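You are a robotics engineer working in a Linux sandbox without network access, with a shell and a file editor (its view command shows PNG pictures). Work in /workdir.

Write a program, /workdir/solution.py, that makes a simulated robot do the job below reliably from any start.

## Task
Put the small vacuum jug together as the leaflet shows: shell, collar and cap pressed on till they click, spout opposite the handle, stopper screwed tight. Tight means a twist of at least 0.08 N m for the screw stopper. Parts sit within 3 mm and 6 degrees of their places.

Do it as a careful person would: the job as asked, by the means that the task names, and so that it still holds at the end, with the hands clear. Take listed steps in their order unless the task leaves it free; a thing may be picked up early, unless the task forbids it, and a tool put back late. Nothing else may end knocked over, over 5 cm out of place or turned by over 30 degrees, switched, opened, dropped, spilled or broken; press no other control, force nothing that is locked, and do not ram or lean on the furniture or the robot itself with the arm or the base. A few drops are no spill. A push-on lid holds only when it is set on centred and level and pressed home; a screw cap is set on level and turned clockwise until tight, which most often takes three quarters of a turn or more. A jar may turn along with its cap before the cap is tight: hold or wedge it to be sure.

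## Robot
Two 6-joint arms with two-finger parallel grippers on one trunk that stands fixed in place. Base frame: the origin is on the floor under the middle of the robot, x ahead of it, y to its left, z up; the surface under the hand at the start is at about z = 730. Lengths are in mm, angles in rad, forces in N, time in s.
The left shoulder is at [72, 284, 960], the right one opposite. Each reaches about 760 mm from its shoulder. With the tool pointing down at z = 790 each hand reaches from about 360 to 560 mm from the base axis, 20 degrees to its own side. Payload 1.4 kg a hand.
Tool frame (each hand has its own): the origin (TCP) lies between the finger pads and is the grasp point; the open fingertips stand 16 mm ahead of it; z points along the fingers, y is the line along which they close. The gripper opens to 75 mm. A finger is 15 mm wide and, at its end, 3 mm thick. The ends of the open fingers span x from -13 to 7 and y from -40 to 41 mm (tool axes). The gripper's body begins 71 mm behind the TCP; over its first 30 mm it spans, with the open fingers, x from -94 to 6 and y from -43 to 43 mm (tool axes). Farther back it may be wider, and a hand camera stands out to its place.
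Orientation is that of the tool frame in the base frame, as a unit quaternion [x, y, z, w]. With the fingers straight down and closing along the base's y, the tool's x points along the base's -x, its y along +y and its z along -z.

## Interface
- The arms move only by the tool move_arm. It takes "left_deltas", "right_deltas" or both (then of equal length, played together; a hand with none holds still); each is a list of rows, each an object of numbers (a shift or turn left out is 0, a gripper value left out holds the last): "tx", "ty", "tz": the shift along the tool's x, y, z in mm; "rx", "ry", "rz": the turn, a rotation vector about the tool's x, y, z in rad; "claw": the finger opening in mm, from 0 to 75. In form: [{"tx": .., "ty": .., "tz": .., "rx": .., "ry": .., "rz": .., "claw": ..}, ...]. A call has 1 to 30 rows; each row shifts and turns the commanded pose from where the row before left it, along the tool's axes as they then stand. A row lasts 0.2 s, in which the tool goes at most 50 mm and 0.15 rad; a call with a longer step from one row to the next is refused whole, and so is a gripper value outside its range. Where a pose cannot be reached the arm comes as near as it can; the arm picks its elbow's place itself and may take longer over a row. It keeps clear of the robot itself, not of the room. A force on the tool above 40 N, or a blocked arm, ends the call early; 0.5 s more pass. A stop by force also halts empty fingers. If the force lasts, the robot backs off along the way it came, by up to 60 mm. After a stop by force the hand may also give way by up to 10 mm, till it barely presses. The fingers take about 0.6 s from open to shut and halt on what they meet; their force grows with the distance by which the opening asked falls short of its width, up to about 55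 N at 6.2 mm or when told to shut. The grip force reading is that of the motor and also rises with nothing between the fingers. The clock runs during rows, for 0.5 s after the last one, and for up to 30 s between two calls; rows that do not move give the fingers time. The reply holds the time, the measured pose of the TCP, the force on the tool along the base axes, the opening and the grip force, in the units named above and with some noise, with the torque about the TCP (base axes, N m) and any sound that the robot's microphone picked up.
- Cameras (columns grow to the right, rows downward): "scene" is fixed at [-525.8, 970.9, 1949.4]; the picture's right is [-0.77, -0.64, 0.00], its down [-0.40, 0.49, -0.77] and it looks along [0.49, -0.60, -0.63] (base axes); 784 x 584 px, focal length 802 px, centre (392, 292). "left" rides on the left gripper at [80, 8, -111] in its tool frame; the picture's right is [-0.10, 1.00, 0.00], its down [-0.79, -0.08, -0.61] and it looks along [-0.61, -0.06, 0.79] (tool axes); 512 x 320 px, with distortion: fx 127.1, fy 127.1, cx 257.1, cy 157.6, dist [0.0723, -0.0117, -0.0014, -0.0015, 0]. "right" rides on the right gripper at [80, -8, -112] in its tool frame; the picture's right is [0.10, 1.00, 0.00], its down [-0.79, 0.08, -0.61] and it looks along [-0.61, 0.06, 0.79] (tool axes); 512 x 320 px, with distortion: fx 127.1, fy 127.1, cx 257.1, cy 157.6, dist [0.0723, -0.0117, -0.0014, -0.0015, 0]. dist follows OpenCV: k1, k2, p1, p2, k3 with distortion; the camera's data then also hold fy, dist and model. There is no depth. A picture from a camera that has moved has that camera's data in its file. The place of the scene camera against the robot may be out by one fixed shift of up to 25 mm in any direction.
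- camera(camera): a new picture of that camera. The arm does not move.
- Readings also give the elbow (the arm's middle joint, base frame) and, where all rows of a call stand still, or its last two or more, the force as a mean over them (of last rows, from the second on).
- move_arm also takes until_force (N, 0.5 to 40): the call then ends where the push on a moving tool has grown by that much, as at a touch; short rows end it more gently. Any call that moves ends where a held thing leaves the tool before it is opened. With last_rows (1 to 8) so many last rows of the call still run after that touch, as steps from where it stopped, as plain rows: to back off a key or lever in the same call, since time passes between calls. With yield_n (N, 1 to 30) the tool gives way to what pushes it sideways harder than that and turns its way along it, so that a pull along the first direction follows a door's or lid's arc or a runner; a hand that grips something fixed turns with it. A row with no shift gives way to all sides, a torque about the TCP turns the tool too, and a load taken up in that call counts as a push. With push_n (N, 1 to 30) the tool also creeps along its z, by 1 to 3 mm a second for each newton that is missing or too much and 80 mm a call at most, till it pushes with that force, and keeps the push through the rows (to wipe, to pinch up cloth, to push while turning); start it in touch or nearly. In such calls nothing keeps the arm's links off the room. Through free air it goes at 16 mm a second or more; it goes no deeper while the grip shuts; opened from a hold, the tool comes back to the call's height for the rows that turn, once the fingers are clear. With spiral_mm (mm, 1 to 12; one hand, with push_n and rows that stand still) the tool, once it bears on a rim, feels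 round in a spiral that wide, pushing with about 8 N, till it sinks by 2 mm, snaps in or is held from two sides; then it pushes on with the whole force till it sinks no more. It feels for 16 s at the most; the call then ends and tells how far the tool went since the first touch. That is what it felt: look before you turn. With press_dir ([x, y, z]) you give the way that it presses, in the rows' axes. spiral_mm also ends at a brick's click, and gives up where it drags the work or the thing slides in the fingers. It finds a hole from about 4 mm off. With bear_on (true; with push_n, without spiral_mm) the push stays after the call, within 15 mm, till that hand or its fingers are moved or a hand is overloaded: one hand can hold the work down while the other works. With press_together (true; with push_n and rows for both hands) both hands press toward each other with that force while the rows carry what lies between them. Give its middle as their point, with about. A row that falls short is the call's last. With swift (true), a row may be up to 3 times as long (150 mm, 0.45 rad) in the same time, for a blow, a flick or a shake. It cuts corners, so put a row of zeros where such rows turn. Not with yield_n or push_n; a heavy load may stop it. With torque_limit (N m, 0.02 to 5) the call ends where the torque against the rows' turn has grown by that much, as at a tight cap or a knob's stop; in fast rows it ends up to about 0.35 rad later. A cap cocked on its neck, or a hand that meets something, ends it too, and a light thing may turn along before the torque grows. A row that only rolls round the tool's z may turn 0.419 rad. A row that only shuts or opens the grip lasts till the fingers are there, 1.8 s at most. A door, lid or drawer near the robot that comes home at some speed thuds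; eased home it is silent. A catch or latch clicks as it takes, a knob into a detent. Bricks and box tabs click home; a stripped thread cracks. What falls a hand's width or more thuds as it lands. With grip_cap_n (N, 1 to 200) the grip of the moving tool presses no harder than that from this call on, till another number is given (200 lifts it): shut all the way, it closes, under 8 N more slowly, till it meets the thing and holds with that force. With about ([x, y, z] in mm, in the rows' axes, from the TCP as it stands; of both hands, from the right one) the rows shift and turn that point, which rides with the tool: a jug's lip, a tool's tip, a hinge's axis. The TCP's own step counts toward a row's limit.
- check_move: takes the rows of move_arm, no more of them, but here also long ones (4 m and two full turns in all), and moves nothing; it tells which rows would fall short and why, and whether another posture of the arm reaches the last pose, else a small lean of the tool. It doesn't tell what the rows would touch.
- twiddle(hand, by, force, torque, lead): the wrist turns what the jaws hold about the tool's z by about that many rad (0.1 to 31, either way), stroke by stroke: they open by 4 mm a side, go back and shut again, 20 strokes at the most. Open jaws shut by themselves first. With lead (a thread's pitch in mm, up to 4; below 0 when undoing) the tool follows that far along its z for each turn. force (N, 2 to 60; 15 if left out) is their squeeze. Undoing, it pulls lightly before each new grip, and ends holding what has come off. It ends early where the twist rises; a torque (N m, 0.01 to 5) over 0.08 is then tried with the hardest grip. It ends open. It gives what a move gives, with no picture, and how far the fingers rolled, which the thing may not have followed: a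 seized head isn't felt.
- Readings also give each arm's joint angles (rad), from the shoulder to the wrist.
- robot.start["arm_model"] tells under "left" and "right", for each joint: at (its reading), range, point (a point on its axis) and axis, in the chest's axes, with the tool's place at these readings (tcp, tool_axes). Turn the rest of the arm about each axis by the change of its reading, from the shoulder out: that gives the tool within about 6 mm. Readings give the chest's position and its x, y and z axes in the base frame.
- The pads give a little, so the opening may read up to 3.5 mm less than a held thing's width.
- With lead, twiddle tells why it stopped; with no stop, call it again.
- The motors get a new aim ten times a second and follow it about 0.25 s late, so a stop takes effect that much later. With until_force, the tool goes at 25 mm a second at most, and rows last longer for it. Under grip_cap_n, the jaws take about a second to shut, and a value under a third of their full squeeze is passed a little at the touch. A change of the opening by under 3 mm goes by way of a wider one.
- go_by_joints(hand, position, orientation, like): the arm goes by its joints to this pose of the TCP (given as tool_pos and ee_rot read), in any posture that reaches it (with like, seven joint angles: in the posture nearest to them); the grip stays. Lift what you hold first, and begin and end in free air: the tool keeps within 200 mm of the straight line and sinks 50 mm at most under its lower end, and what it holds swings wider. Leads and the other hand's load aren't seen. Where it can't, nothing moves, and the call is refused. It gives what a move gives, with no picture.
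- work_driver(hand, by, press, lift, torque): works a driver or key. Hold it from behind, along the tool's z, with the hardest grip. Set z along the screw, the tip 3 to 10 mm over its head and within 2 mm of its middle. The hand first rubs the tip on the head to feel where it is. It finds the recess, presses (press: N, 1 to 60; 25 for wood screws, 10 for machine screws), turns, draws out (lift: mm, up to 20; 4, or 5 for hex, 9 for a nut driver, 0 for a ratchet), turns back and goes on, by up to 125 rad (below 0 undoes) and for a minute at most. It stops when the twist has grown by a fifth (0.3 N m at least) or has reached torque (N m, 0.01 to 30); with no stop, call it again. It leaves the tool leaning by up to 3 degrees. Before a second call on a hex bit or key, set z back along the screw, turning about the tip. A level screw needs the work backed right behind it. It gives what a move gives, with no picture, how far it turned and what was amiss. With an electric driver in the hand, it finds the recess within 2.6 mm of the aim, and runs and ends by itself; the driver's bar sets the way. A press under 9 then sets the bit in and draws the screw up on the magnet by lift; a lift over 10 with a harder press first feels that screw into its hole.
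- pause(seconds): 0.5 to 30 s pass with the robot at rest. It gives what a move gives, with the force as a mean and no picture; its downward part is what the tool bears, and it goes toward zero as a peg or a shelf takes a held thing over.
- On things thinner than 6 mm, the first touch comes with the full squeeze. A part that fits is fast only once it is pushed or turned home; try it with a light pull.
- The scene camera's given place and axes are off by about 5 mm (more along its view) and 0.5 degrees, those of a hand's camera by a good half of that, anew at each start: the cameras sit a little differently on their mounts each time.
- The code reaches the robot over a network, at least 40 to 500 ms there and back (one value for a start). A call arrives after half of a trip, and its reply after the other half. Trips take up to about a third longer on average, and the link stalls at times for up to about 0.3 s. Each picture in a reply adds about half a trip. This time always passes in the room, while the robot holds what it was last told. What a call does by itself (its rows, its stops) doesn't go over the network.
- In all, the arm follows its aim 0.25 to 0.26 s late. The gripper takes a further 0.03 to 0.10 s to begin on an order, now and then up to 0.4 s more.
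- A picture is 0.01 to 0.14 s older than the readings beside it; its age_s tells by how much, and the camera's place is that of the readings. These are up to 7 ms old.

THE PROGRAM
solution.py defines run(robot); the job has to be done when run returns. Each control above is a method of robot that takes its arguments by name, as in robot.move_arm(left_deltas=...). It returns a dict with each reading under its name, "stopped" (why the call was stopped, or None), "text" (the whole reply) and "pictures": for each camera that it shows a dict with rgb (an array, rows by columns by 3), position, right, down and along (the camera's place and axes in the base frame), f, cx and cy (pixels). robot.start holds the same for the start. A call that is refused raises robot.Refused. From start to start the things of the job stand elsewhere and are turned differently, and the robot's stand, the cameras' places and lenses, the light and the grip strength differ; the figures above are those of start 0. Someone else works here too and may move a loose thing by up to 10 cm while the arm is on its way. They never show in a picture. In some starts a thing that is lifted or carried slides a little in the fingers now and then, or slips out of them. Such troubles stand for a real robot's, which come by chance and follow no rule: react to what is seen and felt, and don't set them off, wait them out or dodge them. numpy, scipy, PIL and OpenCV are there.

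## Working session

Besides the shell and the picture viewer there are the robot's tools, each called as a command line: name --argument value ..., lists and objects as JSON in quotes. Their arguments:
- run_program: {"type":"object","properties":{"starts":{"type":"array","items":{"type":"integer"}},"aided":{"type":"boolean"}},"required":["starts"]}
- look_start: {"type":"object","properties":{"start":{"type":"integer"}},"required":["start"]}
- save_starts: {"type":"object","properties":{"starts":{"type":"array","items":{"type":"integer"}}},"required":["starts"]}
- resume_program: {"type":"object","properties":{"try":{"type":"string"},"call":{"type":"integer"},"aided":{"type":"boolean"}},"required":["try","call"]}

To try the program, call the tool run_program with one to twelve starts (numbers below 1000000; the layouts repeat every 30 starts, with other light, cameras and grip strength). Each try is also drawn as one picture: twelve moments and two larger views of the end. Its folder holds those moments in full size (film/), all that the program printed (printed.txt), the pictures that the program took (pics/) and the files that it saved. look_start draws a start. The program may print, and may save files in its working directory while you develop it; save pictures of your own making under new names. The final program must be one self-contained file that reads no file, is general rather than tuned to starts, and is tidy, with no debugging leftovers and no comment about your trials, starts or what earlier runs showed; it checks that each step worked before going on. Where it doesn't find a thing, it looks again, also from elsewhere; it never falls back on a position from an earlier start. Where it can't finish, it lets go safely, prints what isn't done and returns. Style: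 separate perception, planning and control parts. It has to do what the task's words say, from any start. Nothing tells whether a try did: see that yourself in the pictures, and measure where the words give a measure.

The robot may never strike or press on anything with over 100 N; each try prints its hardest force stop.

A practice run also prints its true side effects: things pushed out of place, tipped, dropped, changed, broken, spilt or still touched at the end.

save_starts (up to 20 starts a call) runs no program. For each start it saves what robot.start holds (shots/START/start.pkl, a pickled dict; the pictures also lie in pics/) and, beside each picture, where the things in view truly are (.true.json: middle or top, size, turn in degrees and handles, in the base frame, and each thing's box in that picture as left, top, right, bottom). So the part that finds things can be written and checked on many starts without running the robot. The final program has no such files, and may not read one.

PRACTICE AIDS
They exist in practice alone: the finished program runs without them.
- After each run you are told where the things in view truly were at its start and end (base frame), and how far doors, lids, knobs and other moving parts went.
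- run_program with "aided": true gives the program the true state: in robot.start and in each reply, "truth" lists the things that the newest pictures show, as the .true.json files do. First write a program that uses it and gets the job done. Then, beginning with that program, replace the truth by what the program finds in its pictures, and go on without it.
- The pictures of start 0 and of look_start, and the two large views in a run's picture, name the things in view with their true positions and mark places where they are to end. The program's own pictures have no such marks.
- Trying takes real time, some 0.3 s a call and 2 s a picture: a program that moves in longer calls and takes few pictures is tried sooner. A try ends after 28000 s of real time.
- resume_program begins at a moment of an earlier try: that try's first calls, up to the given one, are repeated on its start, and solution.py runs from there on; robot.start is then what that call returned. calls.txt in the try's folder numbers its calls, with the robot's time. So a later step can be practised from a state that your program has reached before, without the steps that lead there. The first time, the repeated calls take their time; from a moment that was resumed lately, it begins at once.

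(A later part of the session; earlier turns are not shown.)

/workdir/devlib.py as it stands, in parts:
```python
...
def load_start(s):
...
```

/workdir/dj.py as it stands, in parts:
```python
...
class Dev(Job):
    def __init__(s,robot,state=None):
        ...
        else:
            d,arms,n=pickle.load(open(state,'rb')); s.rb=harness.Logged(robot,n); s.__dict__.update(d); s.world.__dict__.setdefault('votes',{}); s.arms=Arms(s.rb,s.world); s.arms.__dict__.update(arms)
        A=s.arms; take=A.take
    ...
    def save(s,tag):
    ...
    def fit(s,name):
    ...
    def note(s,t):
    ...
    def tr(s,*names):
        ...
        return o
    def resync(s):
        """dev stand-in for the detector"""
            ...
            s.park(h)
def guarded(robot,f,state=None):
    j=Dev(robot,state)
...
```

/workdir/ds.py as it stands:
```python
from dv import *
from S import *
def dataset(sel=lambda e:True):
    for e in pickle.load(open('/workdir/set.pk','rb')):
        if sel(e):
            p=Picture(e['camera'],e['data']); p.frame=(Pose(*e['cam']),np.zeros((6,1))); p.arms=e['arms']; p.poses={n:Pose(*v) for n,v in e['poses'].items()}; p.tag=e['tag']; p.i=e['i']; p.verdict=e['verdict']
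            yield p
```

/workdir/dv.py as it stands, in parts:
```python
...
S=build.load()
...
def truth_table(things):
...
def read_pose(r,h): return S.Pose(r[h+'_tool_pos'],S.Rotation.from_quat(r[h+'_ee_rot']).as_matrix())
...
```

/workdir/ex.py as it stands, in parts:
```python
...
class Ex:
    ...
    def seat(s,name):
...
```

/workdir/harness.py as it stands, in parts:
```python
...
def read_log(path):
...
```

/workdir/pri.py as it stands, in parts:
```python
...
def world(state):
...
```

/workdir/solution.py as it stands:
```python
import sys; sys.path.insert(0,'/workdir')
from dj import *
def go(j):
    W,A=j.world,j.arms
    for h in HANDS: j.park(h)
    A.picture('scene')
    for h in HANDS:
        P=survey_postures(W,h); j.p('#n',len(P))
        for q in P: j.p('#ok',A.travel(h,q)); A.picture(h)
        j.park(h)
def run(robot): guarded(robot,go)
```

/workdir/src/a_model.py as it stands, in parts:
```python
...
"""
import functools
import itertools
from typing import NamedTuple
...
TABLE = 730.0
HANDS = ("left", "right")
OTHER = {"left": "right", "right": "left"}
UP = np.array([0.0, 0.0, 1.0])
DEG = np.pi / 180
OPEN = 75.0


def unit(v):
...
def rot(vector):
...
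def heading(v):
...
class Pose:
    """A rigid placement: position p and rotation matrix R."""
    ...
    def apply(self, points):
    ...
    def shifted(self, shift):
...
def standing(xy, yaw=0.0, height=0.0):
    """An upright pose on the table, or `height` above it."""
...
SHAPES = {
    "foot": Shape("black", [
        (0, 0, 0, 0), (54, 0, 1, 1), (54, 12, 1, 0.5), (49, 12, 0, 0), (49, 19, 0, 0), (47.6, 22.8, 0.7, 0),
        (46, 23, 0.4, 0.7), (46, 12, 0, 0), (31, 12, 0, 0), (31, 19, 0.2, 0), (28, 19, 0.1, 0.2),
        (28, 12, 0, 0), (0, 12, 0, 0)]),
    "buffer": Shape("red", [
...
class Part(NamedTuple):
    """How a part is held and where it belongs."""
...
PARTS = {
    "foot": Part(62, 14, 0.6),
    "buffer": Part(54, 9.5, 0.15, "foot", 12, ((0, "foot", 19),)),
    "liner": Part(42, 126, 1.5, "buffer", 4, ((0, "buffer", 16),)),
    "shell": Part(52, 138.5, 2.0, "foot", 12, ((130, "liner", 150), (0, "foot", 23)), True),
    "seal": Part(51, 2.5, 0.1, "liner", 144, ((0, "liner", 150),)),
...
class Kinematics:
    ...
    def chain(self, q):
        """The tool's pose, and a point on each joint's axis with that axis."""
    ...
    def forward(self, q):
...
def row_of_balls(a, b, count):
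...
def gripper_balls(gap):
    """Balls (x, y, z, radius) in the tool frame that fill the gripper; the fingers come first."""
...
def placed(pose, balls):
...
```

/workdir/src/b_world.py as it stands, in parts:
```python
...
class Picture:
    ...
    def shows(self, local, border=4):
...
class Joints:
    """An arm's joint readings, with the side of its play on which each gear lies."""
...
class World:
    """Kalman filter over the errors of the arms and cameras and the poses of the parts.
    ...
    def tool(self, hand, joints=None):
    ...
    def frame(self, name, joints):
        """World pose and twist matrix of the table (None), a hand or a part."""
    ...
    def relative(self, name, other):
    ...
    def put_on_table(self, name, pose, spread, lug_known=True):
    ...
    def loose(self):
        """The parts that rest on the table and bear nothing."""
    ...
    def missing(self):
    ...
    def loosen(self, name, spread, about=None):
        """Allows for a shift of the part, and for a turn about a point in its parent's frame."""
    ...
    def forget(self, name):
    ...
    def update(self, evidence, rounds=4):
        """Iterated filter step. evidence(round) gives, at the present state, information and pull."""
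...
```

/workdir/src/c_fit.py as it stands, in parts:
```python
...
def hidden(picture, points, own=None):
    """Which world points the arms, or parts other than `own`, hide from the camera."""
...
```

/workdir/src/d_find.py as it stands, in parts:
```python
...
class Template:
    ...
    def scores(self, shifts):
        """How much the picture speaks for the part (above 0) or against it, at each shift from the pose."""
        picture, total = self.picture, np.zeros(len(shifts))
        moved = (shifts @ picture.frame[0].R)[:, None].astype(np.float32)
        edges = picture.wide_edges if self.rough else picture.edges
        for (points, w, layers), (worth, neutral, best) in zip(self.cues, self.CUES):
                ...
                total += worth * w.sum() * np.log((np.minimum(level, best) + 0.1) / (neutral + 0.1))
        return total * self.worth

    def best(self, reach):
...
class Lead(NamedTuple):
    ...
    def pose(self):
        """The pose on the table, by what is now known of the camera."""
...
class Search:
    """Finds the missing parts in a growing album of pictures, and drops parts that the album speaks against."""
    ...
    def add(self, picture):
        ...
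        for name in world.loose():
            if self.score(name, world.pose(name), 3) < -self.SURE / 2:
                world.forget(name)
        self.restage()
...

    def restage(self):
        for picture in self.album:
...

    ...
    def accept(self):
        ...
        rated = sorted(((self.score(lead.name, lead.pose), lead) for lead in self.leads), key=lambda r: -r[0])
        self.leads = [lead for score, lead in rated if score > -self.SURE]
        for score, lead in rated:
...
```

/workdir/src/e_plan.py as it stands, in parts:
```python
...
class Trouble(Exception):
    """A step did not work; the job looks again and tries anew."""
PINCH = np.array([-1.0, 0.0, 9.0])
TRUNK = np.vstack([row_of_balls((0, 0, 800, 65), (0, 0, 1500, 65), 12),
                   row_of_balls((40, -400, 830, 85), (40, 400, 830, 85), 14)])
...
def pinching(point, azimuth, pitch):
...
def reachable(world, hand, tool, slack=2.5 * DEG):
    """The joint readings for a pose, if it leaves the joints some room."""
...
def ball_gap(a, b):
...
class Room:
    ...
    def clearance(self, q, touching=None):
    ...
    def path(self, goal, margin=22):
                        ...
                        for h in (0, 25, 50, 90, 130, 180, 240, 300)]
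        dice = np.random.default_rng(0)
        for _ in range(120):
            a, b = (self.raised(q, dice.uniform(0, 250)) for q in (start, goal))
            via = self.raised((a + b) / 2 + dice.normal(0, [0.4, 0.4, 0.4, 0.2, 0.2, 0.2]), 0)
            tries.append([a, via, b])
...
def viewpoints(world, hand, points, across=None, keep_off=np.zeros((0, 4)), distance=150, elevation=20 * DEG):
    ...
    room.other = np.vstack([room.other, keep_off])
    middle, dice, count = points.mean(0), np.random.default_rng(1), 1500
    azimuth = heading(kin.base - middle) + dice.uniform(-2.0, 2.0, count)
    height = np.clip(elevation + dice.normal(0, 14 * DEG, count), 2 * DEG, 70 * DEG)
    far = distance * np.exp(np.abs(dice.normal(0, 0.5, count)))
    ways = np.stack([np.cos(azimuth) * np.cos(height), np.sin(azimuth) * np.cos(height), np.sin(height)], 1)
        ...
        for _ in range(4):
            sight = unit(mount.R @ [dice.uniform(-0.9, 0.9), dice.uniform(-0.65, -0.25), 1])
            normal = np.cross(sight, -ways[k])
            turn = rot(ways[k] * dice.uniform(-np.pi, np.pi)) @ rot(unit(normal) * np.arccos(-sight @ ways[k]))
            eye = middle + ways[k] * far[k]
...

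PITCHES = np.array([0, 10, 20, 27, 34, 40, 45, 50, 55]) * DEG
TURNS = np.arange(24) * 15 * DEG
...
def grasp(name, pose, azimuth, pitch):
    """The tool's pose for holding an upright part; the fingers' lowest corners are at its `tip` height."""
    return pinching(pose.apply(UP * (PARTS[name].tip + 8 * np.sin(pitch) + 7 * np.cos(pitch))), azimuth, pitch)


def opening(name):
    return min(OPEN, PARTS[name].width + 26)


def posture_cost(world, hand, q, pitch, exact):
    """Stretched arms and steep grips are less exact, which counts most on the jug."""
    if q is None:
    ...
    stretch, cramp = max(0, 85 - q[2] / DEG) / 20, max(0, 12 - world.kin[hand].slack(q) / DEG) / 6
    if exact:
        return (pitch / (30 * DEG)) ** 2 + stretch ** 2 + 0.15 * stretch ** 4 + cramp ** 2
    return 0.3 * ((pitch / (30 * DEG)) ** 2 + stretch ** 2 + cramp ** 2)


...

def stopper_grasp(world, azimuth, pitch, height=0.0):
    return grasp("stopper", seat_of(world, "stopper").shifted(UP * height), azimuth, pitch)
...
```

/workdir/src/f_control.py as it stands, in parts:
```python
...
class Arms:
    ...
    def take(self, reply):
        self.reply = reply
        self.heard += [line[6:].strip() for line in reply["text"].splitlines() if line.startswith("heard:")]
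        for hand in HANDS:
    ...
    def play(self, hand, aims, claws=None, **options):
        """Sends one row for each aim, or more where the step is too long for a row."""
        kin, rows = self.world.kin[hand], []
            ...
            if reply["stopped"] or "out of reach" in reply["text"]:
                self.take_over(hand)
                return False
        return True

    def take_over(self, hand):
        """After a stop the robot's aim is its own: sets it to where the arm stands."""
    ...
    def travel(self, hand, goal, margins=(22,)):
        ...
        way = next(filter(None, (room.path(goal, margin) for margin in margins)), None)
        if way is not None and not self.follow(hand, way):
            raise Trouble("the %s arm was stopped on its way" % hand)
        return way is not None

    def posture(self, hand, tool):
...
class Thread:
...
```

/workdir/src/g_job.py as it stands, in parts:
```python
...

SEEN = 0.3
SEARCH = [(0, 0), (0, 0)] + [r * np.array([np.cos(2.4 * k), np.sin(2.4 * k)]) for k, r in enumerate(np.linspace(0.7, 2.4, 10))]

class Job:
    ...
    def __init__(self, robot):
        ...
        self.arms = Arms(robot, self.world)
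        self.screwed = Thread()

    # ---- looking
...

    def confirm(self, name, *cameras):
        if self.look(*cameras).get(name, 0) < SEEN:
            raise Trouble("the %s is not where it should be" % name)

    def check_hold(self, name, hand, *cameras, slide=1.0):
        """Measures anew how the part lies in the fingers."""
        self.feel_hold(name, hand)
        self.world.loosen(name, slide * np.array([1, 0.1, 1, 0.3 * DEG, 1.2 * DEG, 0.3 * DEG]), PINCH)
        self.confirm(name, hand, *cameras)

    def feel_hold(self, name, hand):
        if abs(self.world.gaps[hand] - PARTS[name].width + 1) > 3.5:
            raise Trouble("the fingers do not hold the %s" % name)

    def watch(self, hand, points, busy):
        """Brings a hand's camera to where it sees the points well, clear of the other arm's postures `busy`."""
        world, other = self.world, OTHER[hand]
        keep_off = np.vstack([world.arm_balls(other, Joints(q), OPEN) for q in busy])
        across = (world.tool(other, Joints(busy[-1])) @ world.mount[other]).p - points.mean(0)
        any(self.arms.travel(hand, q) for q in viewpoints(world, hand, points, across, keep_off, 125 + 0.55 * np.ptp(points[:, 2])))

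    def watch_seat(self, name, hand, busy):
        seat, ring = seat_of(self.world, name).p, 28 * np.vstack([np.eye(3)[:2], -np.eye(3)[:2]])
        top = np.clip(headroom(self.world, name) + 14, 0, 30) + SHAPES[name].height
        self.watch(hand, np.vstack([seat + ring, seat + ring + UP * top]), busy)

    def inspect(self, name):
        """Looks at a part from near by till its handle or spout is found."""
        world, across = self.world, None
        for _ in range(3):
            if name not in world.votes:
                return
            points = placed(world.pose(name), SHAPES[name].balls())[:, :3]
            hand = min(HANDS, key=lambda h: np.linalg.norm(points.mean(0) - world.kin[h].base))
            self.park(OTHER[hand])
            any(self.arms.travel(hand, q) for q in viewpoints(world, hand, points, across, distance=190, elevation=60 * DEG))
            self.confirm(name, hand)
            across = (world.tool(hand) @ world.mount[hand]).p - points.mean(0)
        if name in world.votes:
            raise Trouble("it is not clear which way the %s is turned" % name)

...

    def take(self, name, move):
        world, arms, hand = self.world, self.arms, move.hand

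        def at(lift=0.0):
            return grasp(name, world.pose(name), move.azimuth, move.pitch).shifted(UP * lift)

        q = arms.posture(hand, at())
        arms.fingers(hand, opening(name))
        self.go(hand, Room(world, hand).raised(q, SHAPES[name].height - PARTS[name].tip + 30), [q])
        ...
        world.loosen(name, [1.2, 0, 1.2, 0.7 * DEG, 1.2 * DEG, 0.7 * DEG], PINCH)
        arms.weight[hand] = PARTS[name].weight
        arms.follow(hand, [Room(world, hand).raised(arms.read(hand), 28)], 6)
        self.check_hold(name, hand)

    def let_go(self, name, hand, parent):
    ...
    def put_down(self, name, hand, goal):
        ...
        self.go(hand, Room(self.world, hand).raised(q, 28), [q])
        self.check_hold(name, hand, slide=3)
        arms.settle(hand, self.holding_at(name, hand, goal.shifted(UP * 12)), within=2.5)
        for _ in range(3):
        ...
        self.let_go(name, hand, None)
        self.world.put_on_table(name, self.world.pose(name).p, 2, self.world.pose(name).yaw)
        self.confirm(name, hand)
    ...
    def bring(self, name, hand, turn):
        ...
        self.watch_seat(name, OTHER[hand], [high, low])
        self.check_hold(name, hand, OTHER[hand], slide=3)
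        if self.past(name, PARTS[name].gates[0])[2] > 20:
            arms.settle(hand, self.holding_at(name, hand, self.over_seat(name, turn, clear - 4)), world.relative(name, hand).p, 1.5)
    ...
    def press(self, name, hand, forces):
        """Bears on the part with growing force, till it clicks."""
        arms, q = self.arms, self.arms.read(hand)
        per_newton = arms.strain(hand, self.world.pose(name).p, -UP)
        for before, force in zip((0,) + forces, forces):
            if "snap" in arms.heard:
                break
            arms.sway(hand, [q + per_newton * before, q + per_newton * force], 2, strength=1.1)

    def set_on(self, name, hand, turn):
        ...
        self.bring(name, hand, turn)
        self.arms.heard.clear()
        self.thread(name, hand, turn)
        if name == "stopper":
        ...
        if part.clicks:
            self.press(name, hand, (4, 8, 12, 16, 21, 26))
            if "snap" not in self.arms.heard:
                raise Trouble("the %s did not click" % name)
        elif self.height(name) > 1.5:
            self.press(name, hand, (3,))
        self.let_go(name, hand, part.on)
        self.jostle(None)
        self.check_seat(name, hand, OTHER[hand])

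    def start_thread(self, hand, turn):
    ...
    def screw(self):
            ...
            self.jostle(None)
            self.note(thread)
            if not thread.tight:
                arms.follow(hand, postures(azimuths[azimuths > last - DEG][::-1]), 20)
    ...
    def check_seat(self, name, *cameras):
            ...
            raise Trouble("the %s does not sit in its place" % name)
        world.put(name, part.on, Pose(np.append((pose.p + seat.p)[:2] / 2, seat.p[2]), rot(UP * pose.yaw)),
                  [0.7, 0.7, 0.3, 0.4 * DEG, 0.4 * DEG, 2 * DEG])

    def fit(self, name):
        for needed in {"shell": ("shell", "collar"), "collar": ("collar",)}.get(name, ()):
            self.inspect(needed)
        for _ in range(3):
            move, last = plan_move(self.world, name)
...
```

```bash
cd /workdir
cat runs/037_start3/solution.py; grep -h RESYNC runs/035_*/out.txt; grep -h "STOP" runs/035_start9/out.txt | cut -c1-300; grep -h -A2 "would meet" runs/035_start9/calls.txt | head -5; cat t12.py
python - <<'E'
from dv import *
from S import *
d,T=load_start(6); W=World(d)
for n,(p,y,t) in truth_table(T.values()).items(): W.put_on_table(n,standing(p,y),1); W.known=np.vstack([W.known,p[:2]])
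h='right'; b=W.kin[h].base; P=W.pose('stopper'); az=heading(P.p-b); u=unit((P.p-b)*[1,1,0]); R=Room(W,h,75,False)
print('r',np.linalg.norm((P.p-b)[:2]))
for pitch in (40,45,50,55,60,65):
    for back in range(-20,80,2):
        t=grasp('stopper',P.shifted(-u*back),az,pitch*DEG); q=reachable(W,h,t)
        if q is not None: tool=W.tool(h,Joints(q)); B=placed(tool,R.gripper[FINGER_BALLS:]); print(pitch,back,q/DEG,'floor',(B[:,2]-B[:,3]).min()-TABLE); break
E
```

```text
import sys; sys.path.insert(0,'/workdir')
from dj import *
def go(j):
    W,A=j.world,j.arms; n='collar'; h='left'; A.heard.clear(); j.name=n
    def show(t): j.p('#'+t,A.heard,j.tr('foot','shell','collar','liner','seal'))
    A.relax(h); T=W.tool(h); A.weight[h]=2.4
    A.glide(h,T.shifted(UP*22)); show('up')
    A.glide(h,T.shifted(UP*10)); show('mid')
    A.glide(h,T.shifted(UP*0)); show('down')
    A.weight[h]=0
    j.press(n,h,(4,8,14,20,26,33)); show('pressed')
    if 'snap' in A.heard: return
    A.relax(h); A.fingers(h,75); j.look('right'); show('open')
    az=heading(-T.R[:,0]); s=W.pose('shell')
    A.glide(h,pinching(s.p+UP*(122+7),az,5*DEG)); show('low')
    A.glide(h,pinching(s.p+UP*(112+7),az,5*DEG)); show('low')
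    j.press('shell',h,(4,8,14,20,26)); show('pressed shoulder')
def run(robot): guarded(robot,go,'/workdir/rp/035_start3/state_198.pk')
[181] RESYNC collar
[129] RESYNC seal
[237] RESYNC stopper
[115] RESYNC shell
from dv import *
from S import *
import sys,time
for s in map(int,sys.argv[1:]):
    d,T=load_start(s); W=World(d); t0=time.time()
    for n,(p,y,t) in truth_table(T.values()).items(): W.put_on_table(n,p[:2],y,1)
    m=plan_site(W); out=['%2d foot %s'%(s,W.pose('foot').p[:2].round())]
    f=lambda m:'%s%d'%(m.hand[0],round(m.pitch/DEG))
    if m: out.append('-%s->%s'%(f(m),m.goal.p[:2].round())); W.put_on_table('foot',m.goal.p[:2],m.goal.yaw,1)
    for n in list(PARTS)[1:]:
        for k in range(3):
            try: m,fin=plan_move(W,n)
            except Trouble as e: out.append('FAIL '+n); W.put(n,PARTS[n].on,seat_of(W,n),np.ones(6)); break
            if fin:
                q=W.reading_for(m.hand,grasp(n,m.goal,m.azimuth+m.goal.yaw-W.pose(n).yaw,m.pitch))
                out.append('%s:%s/%d'%(n[:3],f(m),q[2]/DEG)); W.put(n,PARTS[n].on,m.goal,np.ones(6)); break
            out.append('RELAY(%s)'%f(m)); W.put_on_table(n,m.goal.p[:2],m.goal.yaw,1)
    print(*out,'%ds'%(time.time()-t0),flush=True)
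r 709.778028682207
40 48 [16.72 83.6  22.7  32.27 90.    0.  ] floor 40.86286307163152
45 30 [16.72 84.04 24.49 24.99 90.    0.  ] floor 27.878581168307164
50 12 [16.72 86.42 22.66 19.38 90.    0.  ] floor 14.59891184488879
55 -4 [16.72 88.67 21.47 13.27 90.    0.  ] floor 1.1250755973708237
60 -16 [16.72 88.46 25.7   4.22 90.    0.  ] floor -12.440291121710516
65 -20 [16.72 85.28 36.53 -8.45 90.    0.  ] floor -25.993590896111186
```

```bash
cd /workdir; python - <<'E'
def sub(p,pairs):
    s=open(p).read()
    for a,b in pairs:
        assert s.count(a)==1,(p,a,s.count(a)); s=s.replace(a,b)
    open(p,'w').write(s)
sub('src/a_model.py',[('Part(54, 9.5, 0.15','Part(54, 7.5, 0.15')])
sub('src/d_find.py',[
('''        picture, total = self.picture, np.zeros(len(shifts))
''','''        picture, total, level = self.picture, np.zeros(len(shifts)), 0
'''),
('''        return total * self.worth
''','''        return self.worth * np.where(total > 0, total, total * level)
'''),
('''at each shift from the pose."""''','''at each shift from the pose.

        It speaks against it only as far as it shows wood there, for something unknown may hide the part.
        """'''),
('< -self.SURE / 2:\n                world.forget','< -self.SURE:\n                world.forget'),
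('''    def restage(self):''','''    def next_place(self):
        """Where to look from near by: at the best lead that is left, or else where the table was seen least."""
        if self.leads:
            return self.leads.pop(0).pose.p
        points = np.mgrid[200:750:50, -450:600:50, TABLE:TABLE + 1].reshape(3, -1).T + 15 * UP
        seen = DICE.uniform(0, 0.2, len(points)) + cdist(points[:, :2], self.world.known).min(1) / 600 if len(self.world.known) else 0
        for picture in self.album:
            local = picture.frame[0].local(points)
            seen = seen + (picture.shows(local) & ~hidden(picture, points)) * picture.focal[0] / np.linalg.norm(local, axis=1)
        return points[seen.argmin()]

    def restage(self):'''),
('''        self.leads = [lead for score, lead in rated if score > -self.SURE]''','''        self.leads = [lead for score, lead in rated if score > -self.SURE / 2]'''),
])
sub('src/a_model.py',[('OPEN = 75.0\n','OPEN = 75.0\nDICE = np.random.default_rng(0)\n')])
sub('src/e_plan.py',[
('''        dice = np.random.default_rng(0)
''',''),
('dice.uniform(0, 250)','DICE.uniform(0, 250)'),('dice.normal(0, [0.4','DICE.normal(0, [0.4'),
('middle, dice, count = points.mean(0), np.random.default_rng(1), 1500','middle, count = points.mean(0), 1500'),
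('dice.uniform(-2.0','DICE.uniform(-2.0'),('dice.normal(0, 14','DICE.normal(0, 14'),('dice.normal(0, 0.5','DICE.normal(0, 0.5'),
('[dice.uniform(-0.9, 0.9), dice.uniform(','[DICE.uniform(-0.9, 0.9), DICE.uniform('),('dice.uniform(-np.pi','DICE.uniform(-np.pi'),
('''    if exact:
        return (pitch / (30 * DEG)) ** 2 + stretch ** 2 + 0.15 * stretch ** 4 + cramp ** 2
''','''    if exact:
        near = max(0, 310 - np.linalg.norm((world.kin[hand].forward(q).p - world.kin[hand].base)[:2])) / 50
        return (pitch / (30 * DEG)) ** 2 + stretch ** 2 + 0.15 * stretch ** 4 + cramp ** 2 + near ** 2
'''),
('Stretched arms and steep grips are less exact','Stretched or folded arms and steep grips are less exact'),
('''def stopper_grasp(''','''def plan_regrip(world, name, pose):
    """How to grip a part at a pose on the jug."""
    pick = grip_costs(world, name, Pose(pose.p, rot(UP * pose.yaw)), True)
    costs = joined(name, pick, np.zeros_like(pick))
    if not np.isfinite(costs.min()):
        raise Trouble("no arm can grip the %s on the jug" % name)
    return cheapest(costs, pose, pose)


def plan_set_aside(world, name, hand):
    """A free place near by where the hand can stand the part that it holds."""
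    here, hold, base = world.pose(name), world.relative(hand, name), world.kin[hand].base[:2]
    room = Room(world, hand, opening(name), other=False)
    spots = sorted(free_spots(world, name), key=lambda s: s[1] + np.linalg.norm(s[0] - here.p[:2]) / 150)
    for least, (spot, _), turn in itertools.product((15, 4), spots, np.array([0, 25, -25, 50, -50, 80, -80]) * DEG):
        goal = standing(spot, here.yaw + heading(spot - base) - heading(here.p[:2] - base) + turn)
        q = reachable(world, hand, goal @ hold, 5 * DEG)
        if (q is not None and reachable(world, hand, (goal @ hold).shifted(UP * 20)) is not None
                and min(room.clearance(q, [name]), standing_gap(world, name, goal)) > least):
            return goal
    raise Trouble("there is no place to put the %s down" % name)


def stopper_grasp('''),
])
sub('src/f_control.py',[
('''[line[6:].strip() for line in reply["text"].splitlines() if line.startswith("heard:")]''','''[sound.strip() for line in reply["text"].splitlines() if line.startswith("heard:")
                       for sound in line[6:].split(",")]'''),
('''or more where the step is too long for a row."""''','''or more where the step is too long for a row. Tells if all were reached."""'''),
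('''                self.take_over(hand)
                return False
''','''                self.take_over(hand)
                if reply["stopped"]:
                    raise Trouble(reply["stopped"])
                return False
'''),
('''        if way is not None and not self.follow(hand, way):
            raise Trouble("the %s arm was stopped on its way" % hand)
        return way is not None
''','''        return way is not None and self.follow(hand, way)
'''),
])
E
grep -n "would meet" -r runs/035_start9/calls.txt runs/035_start9/out.txt | head -3; tail -5 runs/035_start9/out.txt | cut -c1-250; python - <<'E'
from dv import *
from harness import read_log
L=read_log('runs/035_start9/log.pk')
for k,a,r in L[-3:]: print(k,[l for l in r['text'].splitlines() if 'reach' in l or 'body' in l], r.get('left_tool_pos'), r.get('right_tool_pos'))
W=S.World(L[0][2]); r=L[-2][2]
for h in S.HANDS:
    P=read_pose(r,h); B=S.placed(P,S.gripper_balls(75)); print(h,P.p,'min x',(B[:,0]-B[:,3]).min(),B[(B[:,0]-B[:,3]).argmin()],'gap',S.ball_gap(B,S.TRUNK))
E
```

```text
[31] watch/<genexpr>/travel r  off[-2.7 -1.4 23.4] lean[0.5 -0.0] F [-0.1 0.2 1.8] gap 75.0  
[32] <genexpr>/travel/take_over r  off[-2.8 -1.4 23.3] lean[0.5 -0.1] F [0.1 0.4 -0.8] gap 75.0  
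[32] trouble the right arm was stopped on its way
[32] TROUBLE the right arm was stopped on its way  buff(392,88 z764-783 y-157 t2)
[32] STATE trouble t=114 cpu=14 rss=274
move_arm [] [391.9, 76.4, 790.1] [335.6, -89.3, 871.8]
move_arm ["right hand out of reach, approached as far as the arm can: row 15 (row 15: the arm would meet the robot's body; short by 7.0 mm and 0.0 rad)"] [391.7, 76.5, 789.8] [237.7, 75.0, 845.1]
go_by_joints [] [391.6, 76.5, 789.7] [238.4, 76.4, 846.3]
left [391.7  76.5 789.8] min x 289.45454102895 [313.45 120.54 904.95  24.  ] gap 175.94042759026865
right [237.7  75.  845.1] min x 138.95687636451686 [ 174.96   10.82 1001.64   36.  ] gap 34.92788858868727
```

```bash
cd /workdir; python - <<'E'
def sub(p,pairs):
    s=open(p).read()
    for a,b in pairs:
        assert s.count(a)==1,(p,a,s.count(a)); s=s.replace(a,b)
    open(p,'w').write(s)
sub('src/e_plan.py',[('row_of_balls((0, 0, 800, 65), (0, 0, 1500, 65), 12)','row_of_balls((0, 0, 800, 95), (0, 0, 1500, 95), 12)'),
('PITCHES = np.array([0, 10, 20, 27, 34, 40, 45, 50, 55]) * DEG','PITCHES = np.array([0, 10, 20, 27, 34, 40, 45, 49, 53]) * DEG'),
('''    """The tool's pose for holding an upright part; the fingers' lowest corners are at its `tip` height."""
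    return pinching(pose.apply(UP * (PARTS[name].tip + 8 * np.sin(pitch) + 7 * np.cos(pitch))), azimuth, pitch)
''','''    """The tool's pose for holding an upright part; the fingers' lowest corners are at its `tip` height.

    The steepest grips, which serve for far parts, take it by the very ends of the fingers.
    """
    short = np.interp(pitch, [45 * DEG, 53 * DEG], [0, 5]) * rot(UP * azimuth)[:, 0]
    return pinching(pose.apply(UP * (PARTS[name].tip + 8 * np.sin(pitch) + 7 * np.cos(pitch))) - short, azimuth, pitch)
''')])
sub('src/g_job.py',[
('''SEEN = 0.3
''','''SEEN = 0.33
ATTEMPTS = 6
'''),
('''        self.screwed = Thread()
''','''        self.screwed, self.done, self.mended = Thread(), [], 0
'''),
('''    def confirm(self, name, *cameras):
        if self.look(*cameras).get(name, 0) < SEEN:
            raise Trouble("the %s is not where it should be" % name)

    def check_hold(self, name, hand, *cameras, slide=1.0):
        """Measures anew how the part lies in the fingers."""
        self.feel_hold(name, hand)
        self.world.loosen(name, slide * np.array([1, 0.1, 1, 0.3 * DEG, 1.2 * DEG, 0.3 * DEG]), PINCH)
        self.confirm(name, hand, *cameras)
''','''    def confirm(self, name, *cameras):
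        support = self.look(*cameras)
        if support.get(name, 0) < SEEN:
            raise Trouble("the %s is not where it should be" % name)
        return support

    def check_hold(self, name, hand, *cameras, slide=1.0):
        """Measures anew how the part lies in the fingers."""
        self.feel_hold(name, hand)
        self.world.loosen(name, slide * np.array([1, 0.1, 1, 0.3 * DEG, 1.2 * DEG, 0.3 * DEG]), PINCH)
        return self.confirm(name, *cameras, hand)

    def outlooks(self, search):
        """Takes the cameras to one place after another, and names the camera that is ready."""
        world, arms = self.world, self.arms
        for hand in HANDS:
            self.park(hand)
        yield "scene"
        for hand in HANDS:
            yield from (hand for q in survey_postures(world, hand) if arms.travel(hand, q))
            self.park(hand)
        for _ in range(8):
            point = search.next_place()
            hand = min(HANDS, key=lambda h: np.linalg.norm(point - world.kin[h].base))
            self.park(OTHER[hand])
            points = point + 40 * np.vstack([np.eye(3)[:2], -np.eye(3)[:2]])
            if any(arms.travel(hand, q) for q in viewpoints(world, hand, points, distance=260, elevation=60 * DEG)):
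                yield hand

    def find(self, *cameras, pictures=1):
        """Makes sure that the place of every part is known: first with the cameras as they stand, then from elsewhere."""
        world, search = self.world, Search(self.world)
        for camera in itertools.chain(cameras, self.outlooks(search)):
            search.add(self.arms.picture(camera))
            if len(search.album) >= pictures and not world.missing():
                break
        world.known = np.vstack([world.known] + [world.pose(name).p[:2] for name in world.loose()])
        if world.missing():
            raise Trouble("cannot find the " + ", ".join(world.missing()))

    def find_jug(self):
        """Looks for the jug round the place where it stood."""
        largest = max(self.world.jug(), key=lambda name: SHAPES[name].bound)
        if self.look("scene", *HANDS).get(largest, 0) < SEEN:
            for hand in HANDS:
                self.park(hand)
            self.world.loosen("foot", [45, 45, 0, 0, 0, 0])
            self.look("scene", *HANDS)
'''),
('''    def take(self, name, move):
        world, arms, hand''','''    def grip(self, name, move):
        world, arms, hand'''),
('''        self.confirm(name, hand)
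        arms.line(hand, at(9))''','''        world.loosen(name, [2, 2, 0, 0, 0, 0])
        self.confirm(name, hand)
        arms.line(hand, at(9))'''),
('''        arms.weight[hand] = PARTS[name].weight
        arms.follow(hand, [Room(world, hand).raised(arms.read(hand), 28)], 6)
        self.check_hold(name, hand)
''','''
    def take(self, name, move):
        arms, hand = self.arms, move.hand
        self.grip(name, move)
        arms.weight[hand] = PARTS[name].weight
        arms.follow(hand, [Room(self.world, hand).raised(arms.read(hand), 28)], 6)
        self.check_hold(name, hand)
'''),
('''        self.check_hold(name, hand, slide=3)
        arms.settle(hand, self.holding_at(name, hand, goal.shifted(UP * 12)), within=2.5)''','''        with contextlib.suppress(Trouble):
            self.check_hold(name, hand, slide=3)
        arms.settle(hand, self.holding_at(name, hand, goal.shifted(UP * 12)), within=2.5)'''),
('''        self.world.put_on_table(name, self.world.pose(name).p, 2, self.world.pose(name).yaw)''','''        self.world.put_on_table(name, standing(self.world.pose(name).p, self.world.pose(name).yaw), 2)'''),
('''        self.check_hold(name, hand, OTHER[hand], slide=3)
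        if self.past''','''        support = self.check_hold(name, hand, OTHER[hand], slide=3)
        if max(support.get(other, 0) for other in world.jug()) < SEEN:
            raise Trouble("the jug is not where it stood")
        if self.past'''),
('''        """Bears on the part with growing force, till it clicks."""
        arms, q = self.arms, self.arms.read(hand)
        per_newton = arms.strain(hand, self.world.pose(name).p, -UP)
        for before, force in zip((0,) + forces, forces):
            if "snap" in arms.heard:
                break
            arms.sway(hand, [q + per_newton * before, q + per_newton * force], 2, strength=1.1)
''','''        """Bears on the part with growing force, till it clicks. Tells whether it has."""
        arms, q = self.arms, self.arms.read(hand)
        per_newton = arms.strain(hand, self.world.pose(name).p, -UP)
        with contextlib.suppress(Trouble):
            for before, force in zip((0,) + forces, forces):
                if not self.clicked:
                    arms.sway(hand, [q + per_newton * before, q + per_newton * force], 2, strength=1.1)
        return self.clicked

    def listen(self):
        self.hushed = len(self.arms.heard)

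    @property
    def clicked(self):
        return "snap" in self.arms.heard[self.hushed:]
'''),
('''        self.arms.heard.clear()
''','''        self.listen()
'''),
('''            self.press(name, hand, (4, 8, 12, 16, 21, 26))
            if "snap" not in self.arms.heard:
                raise Trouble("the %s did not click" % name)
        elif self.height(name) > 1.5:
            self.press(name, hand, (3,))
        self.let_go(name, hand, part.on)
        self.jostle(None)
        self.check_seat(name, hand, OTHER[hand])
''','''            if not self.press(name, hand, PRESSES):
                raise Trouble("the %s did not click" % name)
        else:
            if self.height(name) > 1.5:
                self.press(name, hand, (3,))
            self.check_hold(name, hand, OTHER[hand])
            if self.height(name) > 3.5:
                raise Trouble("the %s does not go down to its place" % name)
        self.let_go(name, hand, part.on)
        self.jostle(None)
        self.check_seat(name, hand, OTHER[hand])
'''),
('ATTEMPTS = 6\n','ATTEMPTS = 6\nPRESSES = (4, 8, 12, 16, 21, 26)\n'),
('self.screwed, self.done, self.mended = Thread(), [], 0','self.screwed, self.done, self.hushed, self.mended = Thread(), [], 0, 0'),
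('            self.note(thread)\n',''),
('''    def fit(self, name):
        for needed''','''    def fit(self, name):
        if self.world.parent[name] in PARTS:
            return self.reseat(name)
        for needed'''),
])
s=open('src/g_job.py').read()
s+='''
    # ---- putting things right

    def withdraw(self, name, hand):
        """Lifts a held part straight off the jug."""
        world = self.world
        if name not in world.jug() and "foot" in world.jug() and PARTS[name].on in world.parent:
            lift = headroom(world, name) + 14 - self.height(name)
            if lift > 0 and np.linalg.norm((world.pose(name).p - seat_of(world, name).p)[:2]) < 40:
                self.arms.relax(hand)
                self.arms.glide(hand, world.tool(hand).shifted(UP * lift))

    def reseat(self, name):
        """Looks again at a part that was let go on the jug; if it does not sit right, it is set on anew."""
        world, part = self.world, PARTS[name]
        if name == "stopper":
            return None
        world.loosen(name, [2, 2, 3, 4 * DEG, 4 * DEG, 2 * DEG])
        for hand in HANDS:
            self.park(OTHER[hand])
            self.watch_seat(name, hand, [self.arms.read(OTHER[hand])])
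            self.look(hand)
        with contextlib.suppress(Trouble):
            return self.check_seat(name, hand)
        if part.clicks and self.clicked:
            return world.put(name, part.on, self.over_seat(name, rot(UP * world.pose(name).yaw), 0), SEATED)
        move = plan_regrip(world, name, world.pose(name))
        self.grip(name, move)
        self.arms.weight[move.hand] = part.weight
        self.withdraw(name, move.hand)
        return self.set_on(name, move.hand, rot(UP * move.goal.yaw))

    def press_shoulder(self):
        """Presses the shell on the foot with the open fingertips, beside the collar."""
        world, arms = self.world, self.arms
        pose = seat_of(world, "collar").shifted(-44 * UP)
        move = plan_regrip(world, "collar", pose)
        hand, tool = move.hand, grasp("collar", pose, move.azimuth, move.pitch)
        top = max(world.pose(name).p[2] + SHAPES[name].height for name in world.jug())
        above = tool.shifted(UP * (top + 15 - pose.p[2] - PARTS["collar"].tip))
        arms.fingers(hand, OPEN)
        self.go(hand, Room(world, hand).raised(arms.posture(hand, tool), above.p[2] - tool.p[2]), [arms.posture(hand, tool)])
        self.confirm("shell", hand)
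        arms.settle(hand, above, rounds=2)
        arms.glide(hand, tool)
        self.press("shell", hand, PRESSES[:4])
        arms.relax(hand)
        arms.glide(hand, above)

    def press_again(self, name):
        """Grips a part that has come loose on the jug, turns it right and presses it home."""
        move = plan_regrip(self.world, name, self.world.pose(name))
        self.grip(name, move)
        self.arms.glide(move.hand, self.holding_at(name, move.hand, self.over_seat(name, rot(UP * move.goal.yaw), 0)))
        self.press(name, move.hand, PRESSES)
        self.let_go(name, move.hand, PARTS[name].on)
        self.check_seat(name, move.hand)

    def mend(self):
        """A pop tells that a joint has come apart: presses the joints one by one till one clicks."""
        while self.arms.heard.count("pop") > self.mended:
            self.listen()
            for name in ("shell", "collar", "cap"):
                if name in self.world.jug() and not self.clicked:
                    self.press_shoulder() if name == "shell" else self.press_again(name)
            self.mended += 1

    def free_hands(self):
        """Puts down what a hand still holds, and takes both hands up and away from the parts."""
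        world, arms = self.world, self.arms
        for hand in HANDS:
            arms.relax(hand)
            for name in [name for name, parent in world.parent.items() if parent == hand]:
                if world.gaps[hand] < 5:
                    arms.weight[hand] = 0
                    world.forget(name)
                elif name in self.done or PARTS[name].clicks and self.clicked and self.height(name) < 4:
                    self.let_go(name, hand, PARTS[name].on)
                else:
                    self.withdraw(name, hand)
                    self.find_jug() if len(world.jug()) > 1 else self.find(hand, OTHER[hand], "scene")
                    self.put_down(name, hand, plan_set_aside(world, name, hand))
            if 5 < world.gaps[hand] < OPEN - 2:
                arms.fingers(hand, min(OPEN, world.gaps[hand] + 20))
            room = Room(world, hand)
            if room.clearance(arms.read(hand)) < 10:
                arms.follow(hand, [room.raised(arms.read(hand), height) for height in (15, 30, 45)], 8)
            arms.fingers(hand, OPEN)

    def recover(self, name):
        """After a trouble: frees the hands, and finds out anew where the jug and the part are."""
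        world = self.world
        self.free_hands()
        if len(world.jug()) > 1:
            self.find_jug()
        if name in world.loose():
            world.forget(name)
        self.find(*sorted(HANDS, key=lambda hand: world.tool(hand).p[2]), "scene")

    # ---- the whole job

    def step(self, name):
        self.find("scene")
        if name == "buffer":
            self.place_foot()
        if name not in self.done:
            self.fit(name)
            if name == "stopper":
                self.screw()
            self.done.append(name)
        self.mend()

    def insist(self, name):
        """Does a step, and after a trouble puts things right and tries again."""
        for attempt in range(ATTEMPTS):
            try:
                if attempt:
                    self.recover(name)
                return self.step(name)
            except Trouble as trouble:
                print("%s: %s" % (name, trouble))
        raise Trouble("gave up on the " + name)

    def work(self):
        self.find(pictures=7)
        for name in list(PARTS)[1:]:
            self.insist(name)
        for hand in HANDS:
            self.park(hand)
'''
s=s.replace('''        world.put(name, part.on, Pose(np.append((pose.p + seat.p)[:2] / 2, seat.p[2]), rot(UP * pose.yaw)),
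                  [0.7, 0.7, 0.3, 0.4 * DEG, 0.4 * DEG, 2 * DEG])''','''        world.put(name, part.on, Pose(np.append((pose.p + seat.p)[:2] / 2, seat.p[2]), rot(UP * pose.yaw)), SEATED)''')
s=s.replace('ATTEMPTS = 6\n','ATTEMPTS = 6\nSEATED = [0.7, 0.7, 0.3, 0.4 * DEG, 0.4 * DEG, 2 * DEG]\n')
open('src/g_job.py','w').write(s)
sub('src/a_model.py',[('import functools\n','import contextlib\nimport functools\n')])
s=open('dj.py').read()
a=s.index('    def resync(s):'); b=s.index('def guarded')
s=s[:a]+'''    def stroke(s,hand,pitch,az,t): r=Job.stroke(s,hand,pitch,az,t); s.note(t); return r
    def step(s,n):
        s.name=n
        try: Job.step(s,n)
        except Trouble as e: s.p('trouble',e,s.tr(n)); s.save('t%d'%s.rb.n); raise
    def recover(s,n):
        try: Job.recover(s,n); s.p('#recovered',s.errors())
        except Trouble as e: s.p('trouble in recover',e,s.tr(n)); raise
    def errors(s):
        T=truth_table(s.rb.truth.values()); W=s.world
        return ' '.join('%s:%s'%(n[:3],'%d'%np.linalg.norm((W.pose(n).p-T[n][0])[:2]) if n in W.parent and n in T else '-') for n in PARTS)
    def find(s,*a,**k):
        n=s.rb.n; Job.find(s,*a,**k)
        if s.rb.n>n+1: s.p('#found',s.errors())
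'''+s[b:]
s+='''
def whole(j): j.work(); j.look('scene'); j.p('END',j.tr())
'''
s=s.replace("s.__dict__.update(d); s.world","s.__dict__.update(dict(done=[],hushed=0,mended=0),**d); s.world")
open('dj.py','w').write(s)
open('solution.py','w').write('''import sys; sys.path.insert(0,'/workdir')
from dj import *
def run(robot): guarded(robot,whole)
''')
E
python -c "import dj"; cat > rep.sh <<'E'
#!/bin/bash
# rep.sh RUNNO : compact report
for d in $(ls -d runs/$1_start* | sort -V); do echo "== $d $(grep -c DONE $d/out.txt) $(grep STATE $d/out.txt | tail -1 | cut -d' ' -f1,4-) $(grep END $d/out.txt | grep -oE ' (shel|coll|stop|cap)\([^)]*\)' | sed -E 's/\(-?[0-9]+,-?[0-9]+//; s/\)//' | tr -d '\n') $(grep '#stroke.*True' $d/out.txt | cut -d' ' -f3,4)"; grep -E "TROUBLE|trouble |CRASH|HEARD.*(pop|thud|crack)|#recov|Error" $d/out.txt | cut -c1-${2:-170}; done
E
```

```text
(no output)
```

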